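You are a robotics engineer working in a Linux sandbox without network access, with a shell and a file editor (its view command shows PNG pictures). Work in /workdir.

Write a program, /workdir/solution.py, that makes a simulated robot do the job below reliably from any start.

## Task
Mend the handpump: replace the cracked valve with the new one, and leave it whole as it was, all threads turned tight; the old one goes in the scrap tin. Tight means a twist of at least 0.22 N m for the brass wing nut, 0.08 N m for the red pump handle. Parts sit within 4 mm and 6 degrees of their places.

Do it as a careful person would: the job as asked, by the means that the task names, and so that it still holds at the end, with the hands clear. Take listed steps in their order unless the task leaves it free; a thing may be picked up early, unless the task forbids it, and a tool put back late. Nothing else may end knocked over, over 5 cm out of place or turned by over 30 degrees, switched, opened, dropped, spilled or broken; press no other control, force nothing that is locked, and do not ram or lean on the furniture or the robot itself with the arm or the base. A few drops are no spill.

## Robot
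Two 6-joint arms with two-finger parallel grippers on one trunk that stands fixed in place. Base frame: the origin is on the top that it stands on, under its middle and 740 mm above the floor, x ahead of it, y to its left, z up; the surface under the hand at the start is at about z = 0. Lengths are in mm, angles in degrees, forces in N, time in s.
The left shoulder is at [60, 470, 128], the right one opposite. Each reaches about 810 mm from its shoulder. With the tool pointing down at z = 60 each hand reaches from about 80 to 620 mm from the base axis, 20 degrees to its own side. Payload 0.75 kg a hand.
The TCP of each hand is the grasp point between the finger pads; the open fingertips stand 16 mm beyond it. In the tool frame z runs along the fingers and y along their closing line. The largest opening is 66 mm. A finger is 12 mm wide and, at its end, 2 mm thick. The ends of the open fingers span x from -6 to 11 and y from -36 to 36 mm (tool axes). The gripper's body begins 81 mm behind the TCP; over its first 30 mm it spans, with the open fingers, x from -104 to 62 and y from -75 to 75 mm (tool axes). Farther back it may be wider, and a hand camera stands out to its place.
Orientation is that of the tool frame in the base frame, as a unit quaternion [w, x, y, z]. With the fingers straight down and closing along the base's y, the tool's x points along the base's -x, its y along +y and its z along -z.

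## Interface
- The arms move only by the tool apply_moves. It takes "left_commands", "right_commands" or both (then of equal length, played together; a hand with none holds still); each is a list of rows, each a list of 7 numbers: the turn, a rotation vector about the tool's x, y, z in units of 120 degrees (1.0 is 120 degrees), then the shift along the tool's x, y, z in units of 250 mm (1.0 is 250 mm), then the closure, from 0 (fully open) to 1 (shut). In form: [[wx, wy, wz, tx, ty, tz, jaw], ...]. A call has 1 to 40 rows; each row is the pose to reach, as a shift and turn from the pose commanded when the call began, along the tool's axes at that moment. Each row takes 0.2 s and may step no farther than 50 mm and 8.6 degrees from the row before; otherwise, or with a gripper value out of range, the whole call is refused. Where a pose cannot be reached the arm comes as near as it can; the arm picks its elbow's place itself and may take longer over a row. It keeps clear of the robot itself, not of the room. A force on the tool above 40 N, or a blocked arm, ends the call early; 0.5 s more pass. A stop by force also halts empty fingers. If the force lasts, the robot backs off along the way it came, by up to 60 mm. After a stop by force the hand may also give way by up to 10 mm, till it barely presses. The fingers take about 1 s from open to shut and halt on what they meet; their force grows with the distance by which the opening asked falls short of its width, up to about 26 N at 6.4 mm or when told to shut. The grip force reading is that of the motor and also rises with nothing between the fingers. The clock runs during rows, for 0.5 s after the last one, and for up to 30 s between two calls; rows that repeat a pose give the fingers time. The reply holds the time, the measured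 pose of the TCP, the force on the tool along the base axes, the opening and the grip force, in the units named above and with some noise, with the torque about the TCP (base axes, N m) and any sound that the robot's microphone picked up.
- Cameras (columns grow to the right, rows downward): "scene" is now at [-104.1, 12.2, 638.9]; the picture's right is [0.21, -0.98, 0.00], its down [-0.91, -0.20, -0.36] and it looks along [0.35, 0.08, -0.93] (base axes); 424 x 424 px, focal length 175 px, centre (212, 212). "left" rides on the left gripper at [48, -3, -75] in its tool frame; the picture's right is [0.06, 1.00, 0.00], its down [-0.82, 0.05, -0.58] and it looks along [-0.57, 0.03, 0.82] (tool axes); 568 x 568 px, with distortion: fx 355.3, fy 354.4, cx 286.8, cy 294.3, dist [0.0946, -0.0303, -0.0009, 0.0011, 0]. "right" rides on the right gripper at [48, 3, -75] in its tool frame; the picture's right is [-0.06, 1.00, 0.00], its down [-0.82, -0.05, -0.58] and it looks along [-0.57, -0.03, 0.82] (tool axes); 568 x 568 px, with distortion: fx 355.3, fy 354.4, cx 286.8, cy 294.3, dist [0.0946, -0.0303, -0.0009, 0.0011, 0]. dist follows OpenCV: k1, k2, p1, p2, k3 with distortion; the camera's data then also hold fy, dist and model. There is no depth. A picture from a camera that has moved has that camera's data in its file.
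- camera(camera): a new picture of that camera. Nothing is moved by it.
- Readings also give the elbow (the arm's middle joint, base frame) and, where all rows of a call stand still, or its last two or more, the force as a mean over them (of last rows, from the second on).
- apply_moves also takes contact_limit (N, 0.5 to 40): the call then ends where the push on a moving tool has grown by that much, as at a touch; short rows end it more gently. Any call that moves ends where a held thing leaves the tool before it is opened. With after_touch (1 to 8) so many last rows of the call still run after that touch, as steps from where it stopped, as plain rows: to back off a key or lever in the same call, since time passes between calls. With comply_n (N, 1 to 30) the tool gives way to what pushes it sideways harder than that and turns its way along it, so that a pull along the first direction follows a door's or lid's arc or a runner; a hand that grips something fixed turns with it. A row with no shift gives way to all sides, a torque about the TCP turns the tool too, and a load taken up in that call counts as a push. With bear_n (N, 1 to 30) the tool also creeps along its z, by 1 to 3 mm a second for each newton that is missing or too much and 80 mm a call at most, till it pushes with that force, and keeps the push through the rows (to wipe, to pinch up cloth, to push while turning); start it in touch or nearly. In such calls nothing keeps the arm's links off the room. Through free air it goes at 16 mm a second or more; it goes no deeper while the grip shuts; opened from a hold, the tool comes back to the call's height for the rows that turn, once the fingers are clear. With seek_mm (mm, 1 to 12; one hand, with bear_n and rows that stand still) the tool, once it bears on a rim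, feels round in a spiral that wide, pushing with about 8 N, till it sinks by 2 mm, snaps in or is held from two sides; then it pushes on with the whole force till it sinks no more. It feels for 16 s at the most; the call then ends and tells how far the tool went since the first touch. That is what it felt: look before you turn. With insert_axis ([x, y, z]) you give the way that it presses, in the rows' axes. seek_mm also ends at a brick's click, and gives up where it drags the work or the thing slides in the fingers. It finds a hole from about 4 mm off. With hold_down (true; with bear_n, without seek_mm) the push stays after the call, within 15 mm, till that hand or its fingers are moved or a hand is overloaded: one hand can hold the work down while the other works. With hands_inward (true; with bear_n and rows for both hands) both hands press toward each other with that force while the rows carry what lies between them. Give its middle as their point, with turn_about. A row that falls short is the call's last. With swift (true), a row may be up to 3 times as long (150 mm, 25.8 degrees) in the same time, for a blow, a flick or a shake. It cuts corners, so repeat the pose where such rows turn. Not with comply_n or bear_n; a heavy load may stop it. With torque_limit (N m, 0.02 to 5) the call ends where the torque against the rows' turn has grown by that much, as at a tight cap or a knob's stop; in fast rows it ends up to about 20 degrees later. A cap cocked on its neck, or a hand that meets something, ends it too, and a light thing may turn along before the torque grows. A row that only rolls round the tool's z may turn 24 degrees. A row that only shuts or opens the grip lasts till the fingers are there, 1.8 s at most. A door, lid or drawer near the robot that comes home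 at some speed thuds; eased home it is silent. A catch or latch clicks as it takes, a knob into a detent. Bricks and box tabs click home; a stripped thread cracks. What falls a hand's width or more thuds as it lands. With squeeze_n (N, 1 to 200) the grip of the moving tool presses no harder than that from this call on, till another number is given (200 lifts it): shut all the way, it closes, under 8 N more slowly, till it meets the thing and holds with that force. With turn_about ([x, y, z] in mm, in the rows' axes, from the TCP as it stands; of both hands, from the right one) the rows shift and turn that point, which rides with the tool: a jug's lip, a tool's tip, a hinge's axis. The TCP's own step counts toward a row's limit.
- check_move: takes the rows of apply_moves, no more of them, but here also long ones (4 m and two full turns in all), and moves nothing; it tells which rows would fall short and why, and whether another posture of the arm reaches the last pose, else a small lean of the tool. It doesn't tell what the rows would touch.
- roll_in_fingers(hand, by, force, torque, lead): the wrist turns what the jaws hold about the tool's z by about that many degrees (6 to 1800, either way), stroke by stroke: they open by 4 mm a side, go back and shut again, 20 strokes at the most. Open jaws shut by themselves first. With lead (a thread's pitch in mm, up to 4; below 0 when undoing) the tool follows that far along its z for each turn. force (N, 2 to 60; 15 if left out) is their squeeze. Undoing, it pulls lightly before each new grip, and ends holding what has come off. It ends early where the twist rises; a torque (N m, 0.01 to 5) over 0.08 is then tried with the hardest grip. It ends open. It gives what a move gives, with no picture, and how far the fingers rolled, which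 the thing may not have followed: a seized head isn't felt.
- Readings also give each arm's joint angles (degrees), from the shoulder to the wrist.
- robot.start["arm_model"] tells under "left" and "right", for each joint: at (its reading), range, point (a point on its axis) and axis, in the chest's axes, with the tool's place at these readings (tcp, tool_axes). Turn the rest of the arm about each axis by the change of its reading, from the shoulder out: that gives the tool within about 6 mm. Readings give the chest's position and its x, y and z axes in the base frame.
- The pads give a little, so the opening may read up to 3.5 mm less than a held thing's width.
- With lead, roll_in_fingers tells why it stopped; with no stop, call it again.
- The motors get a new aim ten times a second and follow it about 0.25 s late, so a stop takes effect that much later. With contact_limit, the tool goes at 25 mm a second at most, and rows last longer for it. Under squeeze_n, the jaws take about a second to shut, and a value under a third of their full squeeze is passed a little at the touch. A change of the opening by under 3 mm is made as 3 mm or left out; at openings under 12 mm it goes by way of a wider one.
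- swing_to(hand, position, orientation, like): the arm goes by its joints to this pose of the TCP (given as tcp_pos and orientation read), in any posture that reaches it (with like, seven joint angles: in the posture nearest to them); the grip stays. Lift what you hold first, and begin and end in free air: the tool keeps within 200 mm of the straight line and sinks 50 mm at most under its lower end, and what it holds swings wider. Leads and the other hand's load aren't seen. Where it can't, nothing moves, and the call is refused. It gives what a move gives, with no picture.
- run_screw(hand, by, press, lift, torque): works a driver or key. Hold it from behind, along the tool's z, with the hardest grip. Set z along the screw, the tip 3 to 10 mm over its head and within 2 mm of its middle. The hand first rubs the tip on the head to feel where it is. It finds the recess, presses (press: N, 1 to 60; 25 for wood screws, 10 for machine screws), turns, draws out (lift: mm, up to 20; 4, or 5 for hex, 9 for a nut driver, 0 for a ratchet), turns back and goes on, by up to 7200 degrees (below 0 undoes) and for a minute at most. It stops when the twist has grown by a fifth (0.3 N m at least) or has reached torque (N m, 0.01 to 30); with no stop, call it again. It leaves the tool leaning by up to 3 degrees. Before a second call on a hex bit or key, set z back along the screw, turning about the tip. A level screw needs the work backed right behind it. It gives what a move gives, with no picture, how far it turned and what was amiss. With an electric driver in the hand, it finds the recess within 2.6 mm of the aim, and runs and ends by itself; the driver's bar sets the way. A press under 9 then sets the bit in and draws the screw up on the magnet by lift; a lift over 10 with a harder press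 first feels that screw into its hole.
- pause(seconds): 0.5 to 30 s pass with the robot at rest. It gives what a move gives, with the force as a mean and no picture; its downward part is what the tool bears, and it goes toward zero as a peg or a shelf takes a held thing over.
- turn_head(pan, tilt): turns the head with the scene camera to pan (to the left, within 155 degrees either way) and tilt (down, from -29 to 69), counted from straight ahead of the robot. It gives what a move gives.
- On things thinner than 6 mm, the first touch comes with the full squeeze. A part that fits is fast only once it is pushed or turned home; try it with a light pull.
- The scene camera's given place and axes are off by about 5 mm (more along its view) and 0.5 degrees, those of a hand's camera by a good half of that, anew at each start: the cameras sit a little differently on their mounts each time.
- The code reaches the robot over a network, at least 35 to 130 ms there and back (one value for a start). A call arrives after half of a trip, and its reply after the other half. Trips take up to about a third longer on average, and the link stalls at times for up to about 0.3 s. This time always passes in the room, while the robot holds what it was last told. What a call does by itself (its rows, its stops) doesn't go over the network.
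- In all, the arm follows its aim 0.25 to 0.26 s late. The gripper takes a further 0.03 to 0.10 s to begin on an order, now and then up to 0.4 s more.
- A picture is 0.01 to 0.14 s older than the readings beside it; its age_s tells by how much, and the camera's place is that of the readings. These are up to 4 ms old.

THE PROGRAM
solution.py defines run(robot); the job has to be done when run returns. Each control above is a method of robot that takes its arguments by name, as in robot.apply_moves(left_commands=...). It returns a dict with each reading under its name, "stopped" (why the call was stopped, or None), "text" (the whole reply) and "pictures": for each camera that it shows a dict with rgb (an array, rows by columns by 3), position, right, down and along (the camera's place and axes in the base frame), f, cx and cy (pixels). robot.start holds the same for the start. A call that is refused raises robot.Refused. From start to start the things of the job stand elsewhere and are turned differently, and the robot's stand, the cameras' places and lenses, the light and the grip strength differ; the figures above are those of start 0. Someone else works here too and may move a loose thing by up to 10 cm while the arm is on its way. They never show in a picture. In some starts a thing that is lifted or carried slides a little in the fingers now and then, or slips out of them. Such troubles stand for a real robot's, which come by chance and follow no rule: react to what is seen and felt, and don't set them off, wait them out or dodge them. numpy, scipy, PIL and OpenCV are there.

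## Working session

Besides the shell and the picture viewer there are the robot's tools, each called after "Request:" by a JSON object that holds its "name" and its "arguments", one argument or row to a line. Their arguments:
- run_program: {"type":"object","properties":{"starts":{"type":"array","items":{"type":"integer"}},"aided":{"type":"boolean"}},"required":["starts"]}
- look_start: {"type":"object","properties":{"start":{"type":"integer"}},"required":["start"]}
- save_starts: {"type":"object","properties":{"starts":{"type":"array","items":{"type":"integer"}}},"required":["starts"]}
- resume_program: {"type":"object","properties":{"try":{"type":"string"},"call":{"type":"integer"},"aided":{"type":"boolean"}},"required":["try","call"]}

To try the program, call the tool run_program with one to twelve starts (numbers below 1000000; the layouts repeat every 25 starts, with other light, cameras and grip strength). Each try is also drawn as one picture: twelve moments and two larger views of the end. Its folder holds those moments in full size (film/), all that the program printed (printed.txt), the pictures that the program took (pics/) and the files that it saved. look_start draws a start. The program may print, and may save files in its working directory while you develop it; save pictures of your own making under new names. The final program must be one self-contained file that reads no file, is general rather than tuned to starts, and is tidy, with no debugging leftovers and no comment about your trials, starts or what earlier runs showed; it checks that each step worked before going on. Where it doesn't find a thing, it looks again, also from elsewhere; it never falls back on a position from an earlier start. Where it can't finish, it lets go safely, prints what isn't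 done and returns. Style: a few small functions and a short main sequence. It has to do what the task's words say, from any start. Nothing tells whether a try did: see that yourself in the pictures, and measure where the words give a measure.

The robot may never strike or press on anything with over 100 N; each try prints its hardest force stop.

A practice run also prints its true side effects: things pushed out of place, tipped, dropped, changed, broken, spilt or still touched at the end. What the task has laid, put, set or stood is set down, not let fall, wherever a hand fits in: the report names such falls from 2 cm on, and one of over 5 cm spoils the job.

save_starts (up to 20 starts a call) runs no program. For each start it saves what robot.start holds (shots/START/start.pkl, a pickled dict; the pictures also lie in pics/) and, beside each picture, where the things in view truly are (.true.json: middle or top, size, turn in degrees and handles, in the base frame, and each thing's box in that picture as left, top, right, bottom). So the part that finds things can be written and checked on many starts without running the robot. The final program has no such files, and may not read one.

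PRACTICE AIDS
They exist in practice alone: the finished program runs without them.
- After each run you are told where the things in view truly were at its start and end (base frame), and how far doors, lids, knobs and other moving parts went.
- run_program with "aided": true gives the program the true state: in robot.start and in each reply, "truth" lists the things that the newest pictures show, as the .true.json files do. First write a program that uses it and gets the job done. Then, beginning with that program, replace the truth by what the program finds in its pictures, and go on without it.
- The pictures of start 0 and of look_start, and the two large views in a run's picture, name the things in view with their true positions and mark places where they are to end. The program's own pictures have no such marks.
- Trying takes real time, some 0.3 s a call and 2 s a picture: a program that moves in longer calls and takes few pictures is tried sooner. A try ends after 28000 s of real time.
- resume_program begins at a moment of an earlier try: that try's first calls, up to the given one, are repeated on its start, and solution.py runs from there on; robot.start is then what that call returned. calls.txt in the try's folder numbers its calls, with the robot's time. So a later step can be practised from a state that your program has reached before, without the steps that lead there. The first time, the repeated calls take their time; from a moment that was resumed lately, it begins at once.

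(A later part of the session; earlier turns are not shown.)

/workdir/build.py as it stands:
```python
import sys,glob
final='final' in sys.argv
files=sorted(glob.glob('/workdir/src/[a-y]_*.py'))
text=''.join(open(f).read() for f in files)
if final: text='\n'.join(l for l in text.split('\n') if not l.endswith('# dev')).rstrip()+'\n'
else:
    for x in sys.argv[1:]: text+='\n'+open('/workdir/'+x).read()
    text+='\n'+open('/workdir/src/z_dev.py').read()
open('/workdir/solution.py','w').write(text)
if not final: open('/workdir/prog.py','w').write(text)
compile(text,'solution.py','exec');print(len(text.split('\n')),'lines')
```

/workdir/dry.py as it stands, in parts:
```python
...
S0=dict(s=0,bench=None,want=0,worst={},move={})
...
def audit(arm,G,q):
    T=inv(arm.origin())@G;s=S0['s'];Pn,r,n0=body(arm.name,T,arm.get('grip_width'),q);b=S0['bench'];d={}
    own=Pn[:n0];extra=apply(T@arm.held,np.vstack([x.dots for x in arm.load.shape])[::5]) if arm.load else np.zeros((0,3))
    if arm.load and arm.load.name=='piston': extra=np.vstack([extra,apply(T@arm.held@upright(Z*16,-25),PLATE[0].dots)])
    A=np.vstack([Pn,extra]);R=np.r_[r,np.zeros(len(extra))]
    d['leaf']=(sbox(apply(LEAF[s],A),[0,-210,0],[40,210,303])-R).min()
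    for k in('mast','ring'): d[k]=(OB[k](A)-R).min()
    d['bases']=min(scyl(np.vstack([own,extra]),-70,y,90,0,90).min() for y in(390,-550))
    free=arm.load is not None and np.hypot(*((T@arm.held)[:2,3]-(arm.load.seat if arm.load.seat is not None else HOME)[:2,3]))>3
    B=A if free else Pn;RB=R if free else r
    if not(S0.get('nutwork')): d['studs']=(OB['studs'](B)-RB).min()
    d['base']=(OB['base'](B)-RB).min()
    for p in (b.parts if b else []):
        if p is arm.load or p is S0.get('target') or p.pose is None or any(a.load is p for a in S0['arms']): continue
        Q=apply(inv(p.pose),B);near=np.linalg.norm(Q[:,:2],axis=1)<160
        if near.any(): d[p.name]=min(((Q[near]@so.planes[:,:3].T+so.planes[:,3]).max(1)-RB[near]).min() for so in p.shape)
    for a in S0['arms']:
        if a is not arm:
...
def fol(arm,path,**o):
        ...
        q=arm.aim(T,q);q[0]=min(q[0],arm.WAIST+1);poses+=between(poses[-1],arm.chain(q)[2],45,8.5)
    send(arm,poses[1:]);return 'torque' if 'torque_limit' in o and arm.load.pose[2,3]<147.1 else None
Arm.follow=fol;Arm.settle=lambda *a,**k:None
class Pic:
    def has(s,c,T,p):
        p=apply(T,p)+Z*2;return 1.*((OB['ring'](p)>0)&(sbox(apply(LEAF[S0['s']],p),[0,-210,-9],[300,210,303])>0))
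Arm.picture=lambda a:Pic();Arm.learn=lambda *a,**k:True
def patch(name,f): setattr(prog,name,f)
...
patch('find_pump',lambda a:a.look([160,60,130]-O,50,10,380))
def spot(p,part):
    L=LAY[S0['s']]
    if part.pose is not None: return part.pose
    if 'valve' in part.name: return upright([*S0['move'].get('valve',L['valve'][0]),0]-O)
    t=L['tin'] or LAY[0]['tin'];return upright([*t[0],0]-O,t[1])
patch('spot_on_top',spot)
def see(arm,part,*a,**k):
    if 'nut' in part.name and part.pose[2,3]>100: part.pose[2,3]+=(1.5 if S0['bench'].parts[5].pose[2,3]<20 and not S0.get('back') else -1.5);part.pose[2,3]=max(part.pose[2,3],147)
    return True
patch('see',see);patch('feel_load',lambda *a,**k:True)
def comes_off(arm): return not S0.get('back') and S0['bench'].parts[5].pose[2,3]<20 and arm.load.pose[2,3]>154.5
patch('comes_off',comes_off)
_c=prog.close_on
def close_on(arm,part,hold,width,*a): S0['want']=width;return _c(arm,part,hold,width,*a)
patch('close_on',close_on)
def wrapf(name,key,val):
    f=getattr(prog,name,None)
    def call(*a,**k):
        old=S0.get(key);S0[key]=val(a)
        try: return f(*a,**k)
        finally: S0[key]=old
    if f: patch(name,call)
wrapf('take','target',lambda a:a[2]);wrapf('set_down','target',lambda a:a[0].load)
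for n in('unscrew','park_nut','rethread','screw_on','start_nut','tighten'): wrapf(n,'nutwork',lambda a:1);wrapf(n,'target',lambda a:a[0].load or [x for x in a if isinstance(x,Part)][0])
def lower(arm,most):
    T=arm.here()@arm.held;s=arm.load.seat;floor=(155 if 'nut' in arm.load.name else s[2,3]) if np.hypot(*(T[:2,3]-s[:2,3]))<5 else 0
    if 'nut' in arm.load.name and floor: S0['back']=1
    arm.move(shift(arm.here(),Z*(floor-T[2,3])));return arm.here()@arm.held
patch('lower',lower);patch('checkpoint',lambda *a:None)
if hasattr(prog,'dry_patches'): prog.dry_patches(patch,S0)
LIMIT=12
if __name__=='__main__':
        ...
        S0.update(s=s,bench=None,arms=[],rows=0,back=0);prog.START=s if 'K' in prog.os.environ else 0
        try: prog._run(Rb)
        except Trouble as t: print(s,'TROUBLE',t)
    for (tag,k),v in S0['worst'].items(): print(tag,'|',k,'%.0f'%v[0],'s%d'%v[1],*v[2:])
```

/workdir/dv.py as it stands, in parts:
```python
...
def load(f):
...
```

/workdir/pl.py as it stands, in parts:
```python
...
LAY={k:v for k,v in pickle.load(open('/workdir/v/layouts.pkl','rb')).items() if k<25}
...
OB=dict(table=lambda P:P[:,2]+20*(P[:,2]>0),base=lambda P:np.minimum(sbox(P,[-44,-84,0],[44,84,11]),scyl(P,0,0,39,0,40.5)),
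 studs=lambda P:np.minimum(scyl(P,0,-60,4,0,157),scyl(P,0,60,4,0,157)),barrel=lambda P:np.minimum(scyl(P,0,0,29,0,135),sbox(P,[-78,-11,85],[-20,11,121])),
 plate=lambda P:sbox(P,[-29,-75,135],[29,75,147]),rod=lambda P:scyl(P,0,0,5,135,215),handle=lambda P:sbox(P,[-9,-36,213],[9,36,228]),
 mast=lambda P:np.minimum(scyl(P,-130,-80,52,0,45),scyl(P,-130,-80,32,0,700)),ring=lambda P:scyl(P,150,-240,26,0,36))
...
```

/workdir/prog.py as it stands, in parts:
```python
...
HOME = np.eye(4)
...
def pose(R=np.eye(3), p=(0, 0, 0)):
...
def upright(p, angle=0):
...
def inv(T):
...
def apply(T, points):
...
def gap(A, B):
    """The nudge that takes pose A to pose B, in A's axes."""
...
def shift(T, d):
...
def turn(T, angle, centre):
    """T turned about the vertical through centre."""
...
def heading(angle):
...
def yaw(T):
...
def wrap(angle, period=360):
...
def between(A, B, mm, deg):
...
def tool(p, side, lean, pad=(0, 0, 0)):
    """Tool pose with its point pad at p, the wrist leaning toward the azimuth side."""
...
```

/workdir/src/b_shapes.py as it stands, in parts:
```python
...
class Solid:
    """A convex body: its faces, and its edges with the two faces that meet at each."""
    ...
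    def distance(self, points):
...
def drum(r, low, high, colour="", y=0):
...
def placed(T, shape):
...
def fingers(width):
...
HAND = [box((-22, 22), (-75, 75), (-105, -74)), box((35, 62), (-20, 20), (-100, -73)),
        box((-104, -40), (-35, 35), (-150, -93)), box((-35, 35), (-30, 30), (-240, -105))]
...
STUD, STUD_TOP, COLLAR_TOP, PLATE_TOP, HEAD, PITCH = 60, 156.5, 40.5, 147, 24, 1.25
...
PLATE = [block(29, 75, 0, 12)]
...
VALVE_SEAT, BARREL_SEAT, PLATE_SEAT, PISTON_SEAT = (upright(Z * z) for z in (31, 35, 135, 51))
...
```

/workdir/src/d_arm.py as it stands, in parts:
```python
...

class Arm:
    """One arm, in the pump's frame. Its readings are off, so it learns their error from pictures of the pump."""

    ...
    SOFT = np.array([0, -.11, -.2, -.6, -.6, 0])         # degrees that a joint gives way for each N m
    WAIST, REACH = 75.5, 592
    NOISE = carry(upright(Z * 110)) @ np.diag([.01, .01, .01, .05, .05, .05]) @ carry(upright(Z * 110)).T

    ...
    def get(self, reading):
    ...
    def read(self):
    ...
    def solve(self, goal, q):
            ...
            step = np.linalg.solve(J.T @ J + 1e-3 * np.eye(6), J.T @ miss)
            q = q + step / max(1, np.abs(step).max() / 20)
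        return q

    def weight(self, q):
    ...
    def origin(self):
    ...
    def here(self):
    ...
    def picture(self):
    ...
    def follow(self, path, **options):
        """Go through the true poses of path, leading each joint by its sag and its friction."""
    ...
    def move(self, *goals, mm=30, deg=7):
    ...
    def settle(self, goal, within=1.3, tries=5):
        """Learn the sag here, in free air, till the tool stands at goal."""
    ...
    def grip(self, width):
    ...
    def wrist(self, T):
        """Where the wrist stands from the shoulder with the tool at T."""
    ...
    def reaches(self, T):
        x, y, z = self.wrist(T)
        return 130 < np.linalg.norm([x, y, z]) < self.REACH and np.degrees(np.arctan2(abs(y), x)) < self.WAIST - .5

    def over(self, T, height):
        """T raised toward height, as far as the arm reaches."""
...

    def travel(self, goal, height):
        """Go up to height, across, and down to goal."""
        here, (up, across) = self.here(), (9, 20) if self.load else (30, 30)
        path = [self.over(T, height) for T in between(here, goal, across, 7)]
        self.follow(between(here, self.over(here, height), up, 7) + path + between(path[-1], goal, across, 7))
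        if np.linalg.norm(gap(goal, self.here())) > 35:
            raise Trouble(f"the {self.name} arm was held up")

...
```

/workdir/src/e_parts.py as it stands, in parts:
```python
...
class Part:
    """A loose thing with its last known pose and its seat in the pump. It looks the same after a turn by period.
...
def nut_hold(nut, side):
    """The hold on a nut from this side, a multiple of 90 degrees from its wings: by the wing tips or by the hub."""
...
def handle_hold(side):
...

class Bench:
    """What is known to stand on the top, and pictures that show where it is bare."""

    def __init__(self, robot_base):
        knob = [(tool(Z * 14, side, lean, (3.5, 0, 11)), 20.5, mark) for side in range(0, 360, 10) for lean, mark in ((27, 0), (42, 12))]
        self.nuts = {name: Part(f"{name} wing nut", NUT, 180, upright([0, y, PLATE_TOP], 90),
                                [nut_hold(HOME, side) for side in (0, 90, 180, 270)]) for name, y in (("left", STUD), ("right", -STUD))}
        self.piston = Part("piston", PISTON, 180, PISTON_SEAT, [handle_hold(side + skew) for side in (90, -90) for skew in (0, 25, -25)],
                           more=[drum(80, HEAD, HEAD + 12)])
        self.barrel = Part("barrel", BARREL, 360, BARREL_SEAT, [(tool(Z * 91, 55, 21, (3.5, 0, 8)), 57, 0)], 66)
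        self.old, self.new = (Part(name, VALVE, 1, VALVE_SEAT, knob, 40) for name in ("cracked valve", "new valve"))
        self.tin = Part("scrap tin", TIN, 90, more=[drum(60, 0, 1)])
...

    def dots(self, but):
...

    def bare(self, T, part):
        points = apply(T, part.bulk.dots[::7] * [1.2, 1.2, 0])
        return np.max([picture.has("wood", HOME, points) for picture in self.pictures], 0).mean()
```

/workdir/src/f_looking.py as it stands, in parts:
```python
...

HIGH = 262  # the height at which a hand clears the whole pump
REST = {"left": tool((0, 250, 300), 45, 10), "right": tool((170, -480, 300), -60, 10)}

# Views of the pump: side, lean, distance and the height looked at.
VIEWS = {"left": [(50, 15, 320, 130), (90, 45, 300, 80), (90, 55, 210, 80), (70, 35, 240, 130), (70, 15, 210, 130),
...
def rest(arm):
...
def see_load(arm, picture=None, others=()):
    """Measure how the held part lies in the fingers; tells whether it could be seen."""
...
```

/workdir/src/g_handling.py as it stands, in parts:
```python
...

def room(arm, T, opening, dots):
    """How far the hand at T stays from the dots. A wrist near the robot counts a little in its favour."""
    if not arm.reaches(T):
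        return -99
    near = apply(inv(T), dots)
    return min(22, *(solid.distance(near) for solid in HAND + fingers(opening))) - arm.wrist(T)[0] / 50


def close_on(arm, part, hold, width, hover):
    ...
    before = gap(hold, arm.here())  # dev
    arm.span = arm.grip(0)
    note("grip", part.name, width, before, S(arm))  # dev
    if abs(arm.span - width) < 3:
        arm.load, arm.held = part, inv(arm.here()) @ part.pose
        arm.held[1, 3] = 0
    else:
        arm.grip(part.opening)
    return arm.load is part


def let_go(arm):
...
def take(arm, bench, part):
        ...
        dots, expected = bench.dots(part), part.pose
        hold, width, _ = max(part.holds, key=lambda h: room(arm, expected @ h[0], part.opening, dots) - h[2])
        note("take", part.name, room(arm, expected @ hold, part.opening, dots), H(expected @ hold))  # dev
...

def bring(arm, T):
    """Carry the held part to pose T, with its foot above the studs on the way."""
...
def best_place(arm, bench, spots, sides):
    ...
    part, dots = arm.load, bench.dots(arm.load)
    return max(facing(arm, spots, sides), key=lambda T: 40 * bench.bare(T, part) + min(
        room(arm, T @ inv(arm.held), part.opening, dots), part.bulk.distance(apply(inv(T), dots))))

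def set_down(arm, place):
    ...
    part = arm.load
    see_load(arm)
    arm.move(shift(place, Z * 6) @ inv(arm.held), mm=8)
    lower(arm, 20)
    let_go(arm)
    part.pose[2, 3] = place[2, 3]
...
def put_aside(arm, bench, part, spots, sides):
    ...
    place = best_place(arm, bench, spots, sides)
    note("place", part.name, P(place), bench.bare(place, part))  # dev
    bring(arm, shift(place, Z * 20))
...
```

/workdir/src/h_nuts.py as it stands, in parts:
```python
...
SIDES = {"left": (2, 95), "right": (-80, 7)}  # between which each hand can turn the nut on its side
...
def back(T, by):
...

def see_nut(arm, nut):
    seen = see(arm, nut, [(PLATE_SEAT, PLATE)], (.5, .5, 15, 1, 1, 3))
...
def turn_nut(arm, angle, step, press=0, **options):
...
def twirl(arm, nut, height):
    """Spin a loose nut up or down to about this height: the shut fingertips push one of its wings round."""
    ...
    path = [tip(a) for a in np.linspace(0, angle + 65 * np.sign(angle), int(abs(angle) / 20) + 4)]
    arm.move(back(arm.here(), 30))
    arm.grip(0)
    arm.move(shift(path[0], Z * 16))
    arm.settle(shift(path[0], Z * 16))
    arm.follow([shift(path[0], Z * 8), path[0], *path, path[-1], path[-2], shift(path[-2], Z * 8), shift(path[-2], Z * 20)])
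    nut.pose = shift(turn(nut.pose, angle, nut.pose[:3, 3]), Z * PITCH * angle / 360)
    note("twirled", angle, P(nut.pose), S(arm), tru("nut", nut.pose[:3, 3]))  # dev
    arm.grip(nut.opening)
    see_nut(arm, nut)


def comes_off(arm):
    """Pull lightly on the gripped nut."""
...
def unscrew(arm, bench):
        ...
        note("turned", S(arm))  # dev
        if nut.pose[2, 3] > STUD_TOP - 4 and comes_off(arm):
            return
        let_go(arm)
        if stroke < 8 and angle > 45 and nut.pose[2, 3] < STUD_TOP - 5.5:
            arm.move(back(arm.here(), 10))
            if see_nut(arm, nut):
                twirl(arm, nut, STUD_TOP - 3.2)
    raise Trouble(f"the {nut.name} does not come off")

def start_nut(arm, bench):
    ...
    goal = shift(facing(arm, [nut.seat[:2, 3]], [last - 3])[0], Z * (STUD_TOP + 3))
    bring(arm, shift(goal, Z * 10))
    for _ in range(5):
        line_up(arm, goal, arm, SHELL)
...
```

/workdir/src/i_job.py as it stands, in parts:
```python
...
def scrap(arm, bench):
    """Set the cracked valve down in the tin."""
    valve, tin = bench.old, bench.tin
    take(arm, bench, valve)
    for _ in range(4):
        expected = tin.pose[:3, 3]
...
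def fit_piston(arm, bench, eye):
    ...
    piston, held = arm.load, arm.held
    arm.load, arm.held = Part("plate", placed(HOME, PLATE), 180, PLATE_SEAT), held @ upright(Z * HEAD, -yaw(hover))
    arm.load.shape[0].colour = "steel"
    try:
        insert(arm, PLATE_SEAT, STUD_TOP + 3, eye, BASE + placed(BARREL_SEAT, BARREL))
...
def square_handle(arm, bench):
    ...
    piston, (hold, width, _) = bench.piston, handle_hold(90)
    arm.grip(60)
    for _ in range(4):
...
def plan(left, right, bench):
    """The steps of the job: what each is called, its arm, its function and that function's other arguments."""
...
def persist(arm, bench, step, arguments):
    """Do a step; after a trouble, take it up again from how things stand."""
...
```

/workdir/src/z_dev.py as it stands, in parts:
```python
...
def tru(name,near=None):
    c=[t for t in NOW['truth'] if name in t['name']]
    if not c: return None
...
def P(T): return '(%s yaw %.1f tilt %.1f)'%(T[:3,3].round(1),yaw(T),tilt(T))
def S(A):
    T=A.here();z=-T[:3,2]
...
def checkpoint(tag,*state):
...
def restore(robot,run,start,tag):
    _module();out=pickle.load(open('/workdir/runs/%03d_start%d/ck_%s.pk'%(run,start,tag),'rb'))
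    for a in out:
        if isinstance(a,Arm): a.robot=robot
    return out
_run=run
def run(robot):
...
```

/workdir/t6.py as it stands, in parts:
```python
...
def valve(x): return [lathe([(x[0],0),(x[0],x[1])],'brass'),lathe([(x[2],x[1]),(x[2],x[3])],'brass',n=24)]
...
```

```bash
cd /workdir && python3 - <<'E'
def sub(f,a,b):
    s=open(f).read();assert s.count(a)==1,(f,a,s.count(a));open(f,'w').write(s.replace(a,b))
sub('src/d_arm.py','''        here, (up, across) = self.here(), (9, 20) if self.load else (30, 30)
        path = [self.over(T, height) for T in between(here, goal, across, 7)]
        self.follow(between(here, self.over(here, height), up, 7) + path + between(path[-1], goal, across, 7))
''','''        here, (up, across) = self.here(), (9, 20) if self.load else (15, 30)
        path = [self.over(T, height) for T in between(here, goal, across, 7)]
        self.follow(between(here, self.over(here, height), up, 7) + path)
        if path[-1][2, 3] > goal[2, 3] + 100:
            self.settle(path[-1], 3, 2)
        if path[-1][2, 3] > goal[2, 3]:
            self.move(goal, mm=20)
''')
sub('src/e_parts.py','''                           more=[drum(80, HEAD, HEAD + 12)])
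''','''                           60, [drum(80, HEAD, HEAD + 12)])
        self.plate = Part("plate", [Solid(PLATE[0].points, "steel")], 180, PLATE_SEAT)
''')
sub('src/i_job.py','''    arm.load, arm.held = Part("plate", placed(HOME, PLATE), 180, PLATE_SEAT), held @ upright(Z * HEAD, -yaw(hover))
    arm.load.shape[0].colour = "steel"
''','''    arm.load, arm.held = bench.plate, held @ upright(Z * HEAD, -yaw(hover))
''')
sub('src/i_job.py','arm.grip(60)','arm.grip(piston.opening)')
sub('src/z_dev.py',"    c=[t for t in NOW['truth'] if name in t['name']]","    name=name.split()[-1];c=[t for t in NOW['truth'] if name in t['name']]")
sub('src/z_dev.py',"def S(A):","def H(T):\n    z=-T[:3,2];return 'p%s side %.0f lean %.0f'%(T[:3,3].round(1),np.degrees(np.arctan2(z[1],z[0])),np.degrees(np.arccos(z[2])))\ndef S(A):")
sub('src/z_dev.py','''    for a in out:
        if isinstance(a,Arm): a.robot=robot
    return out
''','''    left,right,old=out;bench=Bench(inv(left.origin()));bench.pictures=old.pictures
    for p,q in zip(bench.parts,old.parts):
        p.pose=q.pose
        for a in(left,right):
            a.robot=robot
            if a.load is q: a.load=p
    return left,right,bench
''')
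s=open('dry.py').read()
i=s.index("def spot(p,part):");j=s.index("LIMIT=12")
s=s[:i]+'''def spot(p,part):
    L=LAY[S0['s']]
    if part.name=='new valve' and part.pose is part.seat: return upright([*S0['move'].get('valve',L['valve'][0]),0]-O)
    if part.pose is not None: return part.pose
    t=L['tin'] or LAY[0]['tin'];return upright([*t[0],0]-O,t[1])
patch('spot_on_top',spot)
patch('locate',lambda p,part,T,*a,**k:T.copy())
patch('comes_off',lambda arm:(arm.here()@arm.held)[2,3]>154.5)
_c=prog.close_on
def close_on(arm,part,hold,width,*a):
    S0['want']=width;r=_c(arm,part,hold,width,*a)
    if part.name=='piston': arm.held=min((inv(handle_hold(s)[0]) for s in(90,-90)),key=lambda h:np.linalg.norm(gap(h,arm.held)))
    return r
patch('close_on',close_on)
def wrapf(name,key,val):
    f=getattr(prog,name,None)
    def call(*a,**k):
        old=S0.get(key);S0[key]=val(a)
        try: return f(*a,**k)
        finally: S0[key]=old
    if f: patch(name,call)
wrapf('take','target',lambda a:a[2]);wrapf('set_down','target',lambda a:a[0].load);wrapf('square_handle','target',lambda a:a[1].piston)
for n in('unscrew','screw_on','start_nut','tighten'): wrapf(n,'nutwork',lambda a:1);wrapf(n,'target',lambda a:a[1].nuts[a[0].name])
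def lower(arm,most):
    T=arm.here()@arm.held;s=arm.load.seat;floor=(154.4 if 'nut' in arm.load.name else s[2,3]) if np.hypot(*(T[:2,3]-s[:2,3]))<5 else 0
    arm.move(shift(arm.here(),Z*(floor-T[2,3])));return arm.here()@arm.held
patch('lower',lower);patch('checkpoint',lambda *a:None)
def comes_tight(arm,angle):
    turn_nut(arm,angle,8);return (arm.here()@arm.held)[2,3]<147.1
patch('comes_tight',comes_tight)
'''+s[j:]
s=s.replace("upright(Z*16,-25)","upright(Z*24,-25)").replace(";return 'torque' if 'torque_limit' in o and arm.load.pose[2,3]<147.1 else None","")
s=s.replace("if p is arm.load or p is S0.get('target')","if p is arm.load or (p.name=='piston' and any(a.load is b.plate for a in S0['arms'])) or p is S0.get('target')")
s=s.replace("try: prog._run(Rb)","try: prog._run(Rb);print(s,'rows',S0['rows'])")
open('dry.py','w').write(s)
E
cat > x5.py <<'E'
import os
START=int(os.getcwd().split('start')[1].split('_')[0]) if 'start' in os.getcwd() else 0
RESUME={}
_first=run
def run(robot):
    if not robot.start.get('t'): return _first(robot)
    r,first,last=RESUME[START];left,right,bench=restore(robot,r,START,str(first));NOW['t']=robot.start['t']
    steps=list(plan(left,right,bench))
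    for i,(name,arm,step,arguments) in enumerate(steps):
        if not first<=i<=last: continue
        checkpoint(str(i),left,right,bench);persist(arm,bench,step,arguments)
        if i+1==len(steps) or steps[i+1][1] is not arm: rest(arm)
E
python3 build.py x5.py && time python3 dry.py 0 3 5 10 2>&1 | tail -60
```

```text
1168 lines
3 rows 2225
5 TROUBLE the right arm was held up
10 TROUBLE the right arm was held up
l look_out/travel/fol  | limit 7 s0 [-2, 179, 262] [75, -23, 107, -4, 100, -45]
l close_on/close_on/fol left wing nut | piston 7 s0 [4, 60, 177] 
l unscrew/twirl/fol left wing nut | piston 1 s0 [-4, 51, 205] 
l unscrew/grip_nut/fol left wing nut | piston 8 s0 [1, 57, 212] 
l unscrew/turn_nut/fol left wing nut | piston 12 s0 [4, 61, 177] 
l bring/travel/fol left wing nut | studs 11 s0 [-1, 66, 184] 
l put_aside/set_down/fol left wing nut | new valve 11 s0 [-125, 152, 26] 
l set_down/lower/fol left wing nut | new valve 7 s0 [-125, 152, 20] 
r close_on/close_on/fol right wing nut | limit -281 s3 [294, -250, 20] [54, 126, -93, -40, 109, 28]
r unscrew/turn_nut/fol right wing nut | piston -0 s0 [4, -60, 178] 
r persist/unscrew/fol right wing nut | piston 8 s0 [13, -58, 174] 
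r unscrew/twirl/fol right wing nut | limit 6 s0 [35, -56, 195] [64, 57, 17, 50, 126, -100]
r unscrew/twirl/fol right wing nut | piston 5 s0 [-7, -53, 185] 
r unscrew/grip_nut/fol right wing nut | piston 3 s0 [11, -59, 184] 
r close_on/close_on/fol right wing nut | piston 5 s0 [4, -60, 178] 
r bring/travel/fol right wing nut | piston -6 s0 [4, -60, 194] 
l close_on/close_on/fol barrel | studs 9 s10 [0, 0, 135] 
l take/travel/fol cracked valve | studs 7 s10 [2, 0, 86] 
l close_on/close_on/fol cracked valve | studs 7 s5 [2, 0, 71] 
l close_on/close_on/fol cracked valve | base -2 s10 [2, 0, 56] 
l bring/travel/fol cracked valve | base 7 s3 [2, 0, 65] 
l bring/travel/fol cracked valve | studs 12 s5 [2, 0, 74] 
r bring/travel/fol cracked valve | limit 3 s0 [21, -236, 262] [77, -23, 111, -5, 66, 11]
r scrap/set_down/fol cracked valve | scrap tin -0 s3 [-17, -294, 43] 
r set_down/lower/fol cracked valve | scrap tin -0 s3 [-17, -294, 25] 
l take/travel/fol new valve | limit 9 s3 [-89, 222, 168] [75, -24, 130, 19, 94, -137]
l close_on/close_on/fol new valve | limit 9 s3 [-89, 222, 40] [75, -9, 145, 20, 65, -148]
l bring/travel/fol new valve | limit 9 s3 [-89, 222, 166] [75, -24, 130, 19, 94, -138]
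l bring/travel/fol new valve | studs 12 s3 [2, 0, 81] 
l insert/line_up/fol new valve | studs 12 s3 [2, 0, 77] 
l insert/line_up/fol new valve | base 10 s3 [2, 0, 69] 
l insert/lower/fol new valve | base -2 s3 [2, 0, 56] 
l take/travel/fol barrel | studs -2 s3 [2, 0, 86] 
l insert/lower/fol barrel | studs 9 s3 [0, 0, 135] 
l rest/travel/fol  | barrel 4 s3 [0, 0, 149] 
r take/travel/fol piston | limit -220 s3 [269, -377, 262] [50, 12, 84, -51, 106, -250]
r close_on/close_on/fol piston | limit -190 s3 [269, -377, 190] [50, 15, 94, -49, 98, -240]
r bring/travel/fol piston | limit -267 s3 [269, -377, 354] [50, 13, 65, -56, 117, -266]
r insert/line_up/fol plate | limit -154 s3 [1, -3, 314] [71, 74, -51, 37, 107, -17]
r insert/lower/fol plate | limit -170 s3 [1, -3, 286] [71, 79, -56, 37, 107, -17]
r persist/fit_piston/fol piston | limit -196 s3 [1, -3, 232] [71, 89, -65, 37, 107, -17]
r fit_piston/lower/fol piston | limit -199 s3 [1, -3, 226] [71, 90, -66, 37, 106, -17]
r rest/travel/fol  | limit -417 s3 [7, -102, 262] [71, -7, 104, 32, 43, 316]
l start_nut/turn_nut/fol left wing nut | piston 10 s3 [6, 60, 171] 
l tighten/twirl/fol left wing nut | piston 4 s3 [-7, 54, 200] 
l tighten/grip_nut/fol left wing nut | piston 7 s3 [-3, 59, 206] 
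l comes_tight/turn_nut/fol left wing nut | piston 8 s3 [4, 60, 171] 
l persist/tighten/fol left wing nut | piston 11 s3 [11, 60, 178] 
r take/travel/fol right wing nut | limit -279 s3 [294, -250, 50] [54, 121, -93, -41, 112, 25]
r bring/travel/fol right wing nut | limit -281 s3 [294, -250, 29] [54, 125, -93, -40, 110, 27]
r start_nut/line_up/fol right wing nut | limit -226 s3 [6, -60, 185] [66, 43, 44, 45, 112, 252]
r start_nut/lower/fol right wing nut | limit -222 s3 [6, -60, 175] [66, 43, 47, 44, 111, 251]
r start_nut/turn_nut/fol right wing nut | limit -377 s3 [1, -66, 171] [74, 3, 110, 43, 28, 302]
r persist/tighten/fol right wing nut | limit -383 s3 [7, -102, 201] [71, -5, 114, 40, 34, 304]
r tighten/twirl/fol right wing nut | limit -384 s3 [6, -95, 197] [72, -3, 113, 40, 33, 305]
r tighten/grip_nut/fol right wing nut | limit -382 s3 [3, -79, 184] [73, 0, 111, 41, 31, 304]
r comes_tight/turn_nut/fol right wing nut | limit -378 s3 [1, -64, 171] [74, 4, 110, 43, 28, 303]
real	0m41.407s
user	1m5.431s
sys	0m0.259s
```

```bash
cd /workdir && python3 - <<'E'
def sub(f,a,b):
    s=open(f).read();assert s.count(a)==1,(f,a,s.count(a));open(f,'w').write(s.replace(a,b))
sub('src/d_arm.py','''            q = q + step / max(1, np.abs(step).max() / 20)
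''','''            q = q + step / max(1, np.abs(step).max() / 20)
            q[2] = max(q[2], self.STRAIGHT)
''')
sub('src/d_arm.py','WAIST, REACH = 75.5, 592','WAIST, STRAIGHT, REACH = 75.5, 12, 592               # the limits of the first joint, the elbow and the reach')
sub('src/d_arm.py','''    def travel(self, goal, height):
        """Go up to height, across, and down to goal."""
        here, (up, across) = self.here(), (9, 20) if self.load else (15, 30)
        path = [self.over(T, height) for T in between(here, goal, across, 7)]
        self.follow(between(here, self.over(here, height), up, 7) + path)
''','''    def rise(self, height=HIGH):
        top = self.over(self.here(), height)
        if top[2, 3] > self.here()[2, 3] + 5:
            self.move(top, mm=9 if self.load else 15)

    def travel(self, goal, height=HIGH):
        """Go up to height, across, and down to goal."""
        path = [self.over(T, height) for T in between(self.here(), goal, 20 if self.load else 30, 7)]
        self.rise(height)
        self.follow(path)
''')
sub('src/d_arm.py','''class Arm:''','''HIGH = 262  # the height at which a hand clears the whole pump


class Arm:''')
sub('src/f_looking.py','HIGH = 262  # the height at which a hand clears the whole pump\n','')
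import re
for f in('f_looking','g_handling','h_nuts','i_job'):
    s=open('src/%s.py'%f).read();open('src/%s.py'%f,'w').write(s.replace(', HIGH)',')'))
sub('src/g_handling.py','''        arm.grip(part.opening)
        arm.travel(shift''','''        arm.rise()
        arm.grip(part.opening)
        arm.travel(shift''')
sub('src/h_nuts.py','''def see_nut(arm, nut):''','''def stand_off(arm, nut):
    """A pose in the middle of the hand's range from which it sees the nut and is clear of the handle."""
    return back(tool(nut.pose[:3, 3] + Z * 22, np.mean(SIDES[arm.name]), 48), 22)


def see_nut(arm, nut):''')
sub('src/h_nuts.py','''    arm.move(back(arm.here(), 30))
    arm.grip(0)
    arm.move(shift(path[0], Z * 16))
    arm.settle(shift(path[0], Z * 16))
    arm.follow([shift(path[0], Z * 8), path[0], *path, path[-1], path[-2], shift(path[-2], Z * 8), shift(path[-2], Z * 20)])
''','''    arm.grip(0)
    arm.move(shift(path[0], Z * 14))
    arm.settle(shift(path[0], Z * 14))
    arm.move(path[0], *path, path[-2], shift(path[-2], Z * 14), stand_off(arm, nut), mm=8)
''')
sub('src/h_nuts.py','''    arm.travel(back(nut_hold(nut.pose, np.mean(SIDES[arm.name]))[0], 50))
    arm.grip(nut.opening)
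''','''    arm.grip(nut.opening)
    arm.travel(back(stand_off(arm, nut), 20))
''')
sub('src/h_nuts.py','''and comes_off(arm):
            return
        let_go(arm)
        if stroke < 8 and angle > 45 and nut.pose[2, 3] < STUD_TOP - 5.5:
            arm.move(back(arm.here(), 10))
''','''and comes_off(arm):
            return arm.move(back(turn(arm.here(), -45, nut.seat[:3, 3]), 20), mm=8)
        let_go(arm)
        if stroke < 8 and angle > 45 and nut.pose[2, 3] < STUD_TOP - 5.5:
            arm.move(back(arm.here(), 10), stand_off(arm, nut))
''')
sub('src/h_nuts.py','''    bring(arm, shift(goal, Z * 10))
''','''    see_load(arm)
    bring(arm, shift(turn(goal, -45, goal[:3, 3]), Z * 10 + 15 * heading(np.mean(SIDES[arm.name]))))
    arm.move(shift(goal, Z * 5) @ inv(arm.held), mm=8)
''')
sub('src/h_nuts.py','''        arm.move(back(arm.here(), 10))
        if stroke < 8 and see_nut(arm, nut) and nut.pose[2, 3] > PLATE_TOP + 3:
            twirl(arm, nut, PLATE_TOP + 1.2)
''','''        if stroke < 8 and nut.pose[2, 3] > PLATE_TOP + 3:
            arm.move(back(arm.here(), 10), stand_off(arm, nut))
            if see_nut(arm, nut):
                twirl(arm, nut, PLATE_TOP + 1.2)
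''')
sub('src/h_nuts.py','''            arm.move(back(arm.here(), 10))
            if see_nut(arm, nut) and nut.pose[2, 3] < PLATE_TOP + 1.5:
                return arm.move(back(arm.here(), 40))
''','''            arm.move(back(arm.here(), 10), stand_off(arm, nut))
            if see_nut(arm, nut) and nut.pose[2, 3] < PLATE_TOP + 1.5:
                return
''')
sub('src/i_job.py','''    arm.grip(piston.opening)
''','''    arm.rise()
    arm.grip(piston.opening)
''')
E
python3 build.py x5.py && time python3 dry.py 0 3 5 10 2>&1 | grep -v "| studs [7-9]\|| studs 1\|| base \|| piston 1[0-9]"| tail -60
```

```text
1185 lines
0 TROUBLE the right arm was held up
3 rows 2251
5 TROUBLE the right arm was held up
10 TROUBLE the right arm was held up
l look_out/travel/fol  | limit 7 s0 [-2, 179, 262] [75, -23, 107, -4, 100, -45]
l close_on/close_on/fol left wing nut | piston 7 s0 [4, 60, 177] 
l unscrew/twirl/fol left wing nut | piston 4 s0 [-4, 51, 199] 
l put_aside/set_down/fol left wing nut | new valve 11 s0 [-125, 152, 26] 
l set_down/lower/fol left wing nut | new valve 7 s0 [-125, 152, 20] 
r close_on/close_on/fol right wing nut | limit 11 s0 [1, -64, 177] [74, 3, 109, 41, 29, -56]
r unscrew/turn_nut/fol right wing nut | piston -0 s0 [4, -60, 178] 
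r persist/unscrew/fol right wing nut | piston 4 s0 [5, -61, 180] 
r unscrew/twirl/fol right wing nut | piston 5 s0 [-7, -53, 185] 
r unscrew/grip_nut/fol right wing nut | piston 3 s0 [11, -59, 184] 
r close_on/close_on/fol right wing nut | piston 1 s3 [4, -60, 171] 
r bring/travel/fol cracked valve | limit 3 s0 [21, -236, 262] [77, -23, 111, -5, 66, 11]
r travel/rise/fol cracked valve | limit 4 s5 [9, -239, 108] [76, -17, 136, -2, 34, 4]
r scrap/set_down/fol cracked valve | scrap tin -0 s3 [-17, -294, 43] 
r set_down/lower/fol cracked valve | scrap tin -0 s3 [-17, -294, 25] 
l take/travel/fol new valve | limit 9 s3 [-89, 222, 168] [75, -24, 130, 19, 94, -137]
l close_on/close_on/fol new valve | limit 9 s3 [-89, 222, 40] [75, -9, 145, 20, 65, -148]
l travel/rise/fol new valve | limit 9 s3 [-89, 222, 166] [75, -24, 130, 19, 94, -138]
l travel/rise/fol  | barrel 4 s3 [0, 0, 149] 
r take/travel/fol piston | limit -220 s3 [269, -377, 262] [50, 12, 84, -51, 106, -250]
r close_on/close_on/fol piston | limit -190 s3 [269, -377, 190] [50, 15, 94, -49, 98, -240]
r travel/rise/fol piston | limit -267 s3 [269, -377, 354] [50, 13, 65, -56, 117, -266]
r bring/travel/fol piston | limit -259 s3 [258, -363, 354] [51, 18, 58, -57, 125, -263]
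r bring/travel/fol piston | ring 0 s3 [137, -230, 210] 
l tighten/twirl/fol left wing nut | piston 6 s3 [-7, 54, 194] 
l comes_tight/turn_nut/fol left wing nut | piston 8 s3 [4, 60, 171] 
r close_on/close_on/fol right wing nut | ring 6 s3 [294, -250, 20] 
r persist/start_nut/fol right wing nut | piston 1 s3 [6, -60, 185] 
r start_nut/line_up/fol right wing nut | piston 3 s3 [6, -60, 180] 
r start_nut/lower/fol right wing nut | piston 5 s3 [6, -60, 175] 
r start_nut/turn_nut/fol right wing nut | piston 8 s3 [6, -60, 171] 
r start_nut/turn_nut/fol right wing nut | limit 11 s3 [1, -66, 171] [74, 3, 110, 43, 28, -58]
r tighten/twirl/fol right wing nut | piston 6 s3 [-9, -55, 181] 
r tighten/grip_nut/fol right wing nut | piston 6 s3 [11, -59, 177] 
r comes_tight/turn_nut/fol right wing nut | piston 7 s3 [4, -60, 171] 
r comes_tight/turn_nut/fol right wing nut | limit 11 s3 [1, -64, 170] [74, 4, 110, 43, 28, -57]
real	0m44.545s
user	1m9.752s
sys	0m0.307s
```

```bash
cd /workdir && python3 - <<'E'
def sub(f,a,b):
    s=open(f).read();assert s.count(a)==1,(f,a,s.count(a));open(f,'w').write(s.replace(a,b))
sub('src/d_arm.py','''        return 130 < np.linalg.norm([x, y, z]) < self.REACH and np.degrees(np.arctan2(abs(y), x)) < self.WAIST - .5
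''','''        roll = wrap(yaw(T) + 120 * np.sign(self.point[0, 1]))
        return 130 < np.linalg.norm([x, y, z]) < self.REACH and np.degrees(np.arctan2(abs(y), x)) < self.WAIST - .5 and abs(roll) < 91
''')
sub('dry.py',"except Trouble as t: print(s,'TROUBLE',t)","except Trouble as t: print(s,'TROUBLE',t,[f.name for f in traceback.extract_tb(t.__traceback__)][-4:],[S(a) for a in S0['arms']])")
E
python3 build.py x5.py && time python3 dry.py 0 3 5 10 2>&1 | grep "TROUBLE\|rows\|limit\|ring\|leaf\|other\|mast\|unreach"| tail -60
```

```text
1186 lines
0 TROUBLE the right arm was held up ['persist', 'scrap', 'bring', 'travel'] ['p[  0. 250. 300.] side 45 lean 10 F[-0.2, 0.0, 0.3] M[0.02, 0.02, 0.01] w40.0/0.0', 'p[  21.  -236.4   99.4] side -113 lean 27 F[-0.2, 0.8, 0.5] M[0.0, 0.0, 0.01] w20.5/0.0']
3 rows 2219
5 TROUBLE the right arm was held up ['persist', 'scrap', 'bring', 'travel'] ['p[  0. 250. 300.] side 45 lean 10 F[-0.2, 0.0, 0.3] M[0.02, 0.02, 0.01] w40.0/0.0', 'p[   9.2 -238.6   99.4] side -106 lean 27 F[-0.2, 0.8, 0.5] M[0.0, 0.0, 0.01] w20.5/0.0']
10 TROUBLE the right arm was held up ['persist', 'scrap', 'bring', 'travel'] ['p[  0. 250. 300.] side 45 lean 10 F[-0.2, 0.0, 0.3] M[0.02, 0.02, 0.01] w40.0/0.0', 'p[   8.9 -247.6   99.4] side -107 lean 27 F[-0.2, 0.8, 0.5] M[0.0, 0.0, 0.01] w20.5/0.0']
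l look_out/travel/fol  | limit 7 s0 [-2, 179, 262] [75, -23, 107, -4, 100, -45]
r close_on/close_on/fol right wing nut | limit 11 s0 [1, -64, 177] [74, 3, 109, 41, 29, -56]
r bring/travel/fol cracked valve | limit 3 s0 [21, -236, 262] [77, -23, 111, -5, 66, 11]
r travel/rise/fol cracked valve | limit 4 s5 [9, -239, 108] [76, -17, 136, -2, 34, 4]
l take/travel/fol new valve | limit 9 s3 [-89, 222, 168] [75, -24, 130, 19, 94, -137]
l close_on/close_on/fol new valve | limit 9 s3 [-89, 222, 40] [75, -9, 145, 20, 65, -148]
l travel/rise/fol new valve | limit 9 s3 [-89, 222, 166] [75, -24, 130, 19, 94, -138]
l bring/travel/fol new valve | studs 12 s3 [2, 0, 81] 
r start_nut/turn_nut/fol right wing nut | limit 11 s3 [1, -64, 173] [74, 3, 110, 42, 29, -57]
r comes_tight/turn_nut/fol right wing nut | limit 11 s3 [1, -64, 171] [74, 4, 110, 43, 28, -57]
real	0m39.762s
user	1m3.768s
sys	0m0.214s
```

```bash
cd /workdir && python3 - <<'E'
def sub(f,a,b):
    s=open(f).read();assert s.count(a)==1,(f,a,s.count(a));open(f,'w').write(s.replace(a,b))
sub('src/e_parts.py','''        knob = [(tool(Z * 14, side, lean, (3.5, 0, 11)), 20.5, mark) for side in range(0, 360, 10) for lean, mark in ((27, 0), (42, 12))]
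''','')
sub('src/e_parts.py','VALVE_SEAT, knob, 40)','VALVE_SEAT, knob_holds(27) + knob_holds(42, 12), 40)')
sub('src/e_parts.py','''class Bench:''','''def knob_holds(lean, mark=0):
    return [(tool(Z * 14, side, lean, (3.5, 0, 11)), 20.5, mark) for side in range(0, 360, 10)]


class Bench:''')
sub('src/i_job.py','''    valve, tin = bench.old, bench.tin
''','''    valve, tin = bench.old, bench.tin
    valve.holds = knob_holds(42)
''')
E
python3 build.py x5.py && (python3 dry.py 0 1 2 4 5 9 10 12 > v/d1.txt & python3 dry.py 13 17 21 23 6 7 8 > v/d2.txt; wait); cat v/d1.txt v/d2.txt | grep -v "| studs [7-9]\|| studs 1\|| base \|nut | piston\|limit [5-9]\|limit 1"
```

```text
1190 lines
0 rows 2221
1 rows 2222
2 rows 2326
4 rows 2228
5 rows 2324
9 rows 2324
10 rows 2220
12 rows 2234
l put_aside/set_down/fol left wing nut | new valve 11 s0 [-125, 152, 26] 
l set_down/lower/fol left wing nut | new valve 7 s0 [-125, 152, 20] 
r close_on/close_on/fol cracked valve | ring 1 s2 [192, -162, 25] 
r travel/rise/fol cracked valve | ring 10 s2 [192, -162, 33] 
r scrap/set_down/fol cracked valve | scrap tin -0 s2 [-30, -355, 35] 
r set_down/lower/fol cracked valve | scrap tin 0 s2 [-30, -355, 25] 
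l travel/rise/fol  | barrel 4 s9 [0, 0, 149] 
13 rows 2321
17 rows 2223
21 rows 2219
23 rows 2307
6 rows 2224
7 rows 2220
8 rows 2224
r close_on/close_on/fol cracked valve | ring 1 s17 [192, -162, 25] 
r travel/rise/fol cracked valve | ring 10 s21 [192, -162, 33] 
r scrap/set_down/fol cracked valve | scrap tin -0 s17 [-116, -265, 35] 
r set_down/lower/fol cracked valve | scrap tin 0 s6 [-6, -347, 25] 
l take/travel/fol new valve | studs -1 s13 [-91, 32, 55] 
l close_on/close_on/fol new valve | studs -2 s13 [-91, 32, 25] 
l travel/rise/fol new valve | studs -2 s13 [-91, 32, 42] 
l travel/rise/fol  | barrel 4 s7 [0, 0, 149] 
l set_down/lower/fol left wing nut | new valve 7 s21 [-84, 189, 20] 
l put_aside/set_down/fol left wing nut | new valve 11 s21 [-84, 189, 26] 
```

```bash
cd /workdir && python3 - <<'E'
def sub(f,a,b):
    s=open(f).read();assert s.count(a)==1,(f,a,s.count(a));open(f,'w').write(s.replace(a,b))
sub('src/e_parts.py','''    def bare(self, T, part):
        points = apply(T, part.bulk.dots[::7] * [1.2, 1.2, 0])
        return np.max([picture.has("wood", HOME, points) for picture in self.pictures], 0).mean()
''','''    def cluttered(self, points):
        """How much of the top under these points was never seen bare, from 0 to 1."""
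        return 1 - np.max([picture.has("wood", HOME, points * [1, 1, 0]) for picture in self.pictures], 0).mean()
''')
sub('src/g_handling.py','''def room(arm, T, opening, dots):
    """How far the hand at T stays from the dots. A wrist near the robot counts a little in its favour."""
    if not arm.reaches(T):
        return -99
    near = apply(inv(T), dots)
    return min(22, *(solid.distance(near) for solid in HAND + fingers(opening))) - arm.wrist(T)[0] / 50
''','''UNDERSIDE = np.array([[x, y, z] for x, z in ((20, -30), (30, -55), (60, -75), (60, -100)) for y in range(-40, 41, 20)])


def room(arm, T, opening, dots):
    """How far the hand at T stays from the dots."""
    near = apply(inv(T), dots)
    return min(22, *(solid.distance(near) for solid in HAND + fingers(opening))) if arm.reaches(T) else -99


def comfort(arm, bench, T, opening, dots):
    """Room counts most; then a bare top under the hand, and a wrist near the robot."""
    return room(arm, T, opening, dots) - 10 * bench.cluttered(apply(T, UNDERSIDE)) - arm.wrist(T)[0] / 100
''')
sub('src/g_handling.py','key=lambda h: room(arm, expected @ h[0], part.opening, dots) - h[2])','key=lambda h: comfort(arm, bench, expected @ h[0], part.opening, dots) - h[2])')
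sub('src/g_handling.py','''key=lambda T: 40 * bench.bare(T, part) + min(
        room(arm, T @ inv(arm.held), part.opening, dots), part.bulk.distance(apply(inv(T), dots))))''','''key=lambda T: min(
        comfort(arm, bench, T @ inv(arm.held), part.opening, dots), part.bulk.distance(apply(inv(T), dots)))
        - 40 * bench.cluttered(apply(T, 1.2 * part.bulk.dots)))''')
sub('src/g_handling.py','bench.bare(place, part))','bench.cluttered(apply(place, 1.2 * part.bulk.dots)), H(place @ inv(arm.held)))')
sub('dry.py',"return 1.*((OB['ring'](p)>0)","return 1.*((OB['ring'](p)>0)&(OB['base'](p)>0)&(OB['mast'](p)>0)")
E
python3 build.py x5.py && (python3 dry.py 0 1 2 4 5 9 10 12 > v/d1.txt & python3 dry.py 13 17 21 23 6 7 8 3 > v/d2.txt; wait); cat v/d1.txt v/d2.txt | grep -v "rows\|| studs [7-9]\|| studs 1\|| base \|nut | piston\|limit [5-9]\|limit 1"
```

```text
1197 lines
l put_aside/set_down/fol left wing nut | new valve 11 s0 [-125, 152, 26] 
l set_down/lower/fol left wing nut | new valve 7 s0 [-125, 152, 20] 
r close_on/close_on/fol cracked valve | ring 1 s0 [193, -162, 25] 
r travel/rise/fol cracked valve | ring 10 s1 [193, -162, 33] 
r scrap/set_down/fol cracked valve | scrap tin -0 s2 [-30, -355, 35] 
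r set_down/lower/fol cracked valve | scrap tin 0 s2 [-30, -355, 25] 
l travel/rise/fol  | barrel 4 s9 [0, 0, 149] 
r close_on/close_on/fol cracked valve | ring 1 s3 [193, -162, 25] 
r travel/rise/fol cracked valve | ring 10 s13 [193, -162, 33] 
r scrap/set_down/fol cracked valve | scrap tin -0 s3 [-17, -297, 42] 
r set_down/lower/fol cracked valve | scrap tin 0 s6 [-6, -347, 25] 
l take/travel/fol new valve | studs -1 s13 [-91, 32, 55] 
l close_on/close_on/fol new valve | studs -2 s13 [-91, 32, 25] 
l travel/rise/fol new valve | studs -2 s13 [-91, 32, 42] 
l travel/rise/fol  | barrel 4 s7 [0, 0, 149] 
l set_down/lower/fol left wing nut | new valve 7 s21 [-84, 189, 20] 
l put_aside/set_down/fol left wing nut | new valve 11 s21 [-84, 189, 26] 
```

```bash
cd /workdir && sed -i 's/for y in range(-40, 41, 20)\])/for y in range(-60, 61, 20)])/; s/- 10 \* bench.cluttered(apply(T, UNDERSIDE))/- 20 * bench.cluttered(apply(T, UNDERSIDE))/' src/g_handling.py && sed -i "s#^LIMIT=12#LIMIT=12\nif 'V' in prog.os.environ: patch('note',lambda *a:print(S0['s'],*a[:4]) if a[0] in('take','place') and 'valve' in a[1] else None)#" dry.py && python3 build.py x5.py && (V=1 python3 dry.py 0 2 5 9 10 > v/d1.txt & V=1 python3 dry.py 13 21 23 3 > v/d2.txt; wait); cat v/d1.txt v/d2.txt | grep -v "rows\|| studs [7-9]\|| studs 1\|| base \|nut | piston\|limit [5-9]\|limit 1" | awk '!/cracked/ || /^0/ || /\|/' | cut -c1-120
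```

```text
1197 lines
0 take cracked valve 6.469909033690026 p[ 1.9  0.  56.4] side -0 lean 27
0 place cracked valve ([ 195. -158.    0.] yaw 145.0 tilt 0.0) 0.0
0 take cracked valve 22 p[ 198.4 -161.4   24.5] side -45 lean 42
0 take new valve 22 p[-64.1 172.6  25.4] side 60 lean 27
2 take new valve 22 p[-125.5  146.6   24.5] side 20 lean 42
2 place new valve ([ 10. 150.   0.] yaw 65.0 tilt 0.0) 0.0
2 take new valve 22 p[  9.5 151.8  25.4] side 105 lean 27
5 take new valve 22 p[-118.5  150.6   24.5] side 20 lean 42
5 place new valve ([ 10. 150.   0.] yaw 65.0 tilt 0.0) 0.0
5 take new valve 22 p[  9.5 151.8  25.4] side 105 lean 27
9 take new valve 16.549875404511354 p[-109.9  227.6   24.5] side -30 lean 42
9 place new valve ([ 10. 150.   0.] yaw 115.0 tilt 0.0) 0.0
9 take new valve 22 p[  9.5 151.8  25.4] side 105 lean 27
10 take new valve 6.861107462839536 p[-27.1 114.6  25.4] side 60 lean 27
l put_aside/set_down/fol left wing nut | new valve 11 s0 [-125, 152, 26] 
l set_down/lower/fol left wing nut | new valve 7 s0 [-125, 152, 20] 
r scrap/set_down/fol cracked valve | scrap tin -0 s2 [-30, -355, 35] 
r set_down/lower/fol cracked valve | scrap tin 0 s2 [-30, -355, 25] 
l travel/rise/fol  | barrel 4 s9 [0, 0, 149] 
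13 take new valve -1.7101069815783347 p[-91.4  32.1  24.5] side 40 lean 42
13 place new valve ([ 10. 150.   0.] yaw 45.0 tilt 0.0) 0.0
13 take new valve 22 p[  9.5 151.8  25.4] side 105 lean 27
21 take new valve 22 p[-23.4 179.9  25.4] side 30 lean 27
23 take new valve 18.007041555161976 p[-118.9  103.4   24.5] side 30 lean 42
23 place new valve ([ 10. 150.   0.] yaw 55.0 tilt 0.0) 0.0
23 take new valve 22 p[  9.5 151.8  25.4] side 105 lean 27
3 take new valve 16.558834827909692 p[-89.4 222.1  25.4] side -30 lean 27
r scrap/set_down/fol cracked valve | scrap tin -0 s21 [13, -338, 35] 
r set_down/lower/fol cracked valve | scrap tin 0 s21 [13, -338, 25] 
l take/travel/fol new valve | studs -1 s13 [-91, 32, 55] 
l close_on/close_on/fol new valve | studs -2 s13 [-91, 32, 25] 
l travel/rise/fol new valve | studs -2 s13 [-91, 32, 42] 
l travel/rise/fol  | barrel 4 s3 [0, 0, 149] 
l put_aside/set_down/fol left wing nut | new valve 11 s21 [-84, 189, 26] 
l set_down/lower/fol left wing nut | new valve 7 s21 [-84, 189, 20] 
```

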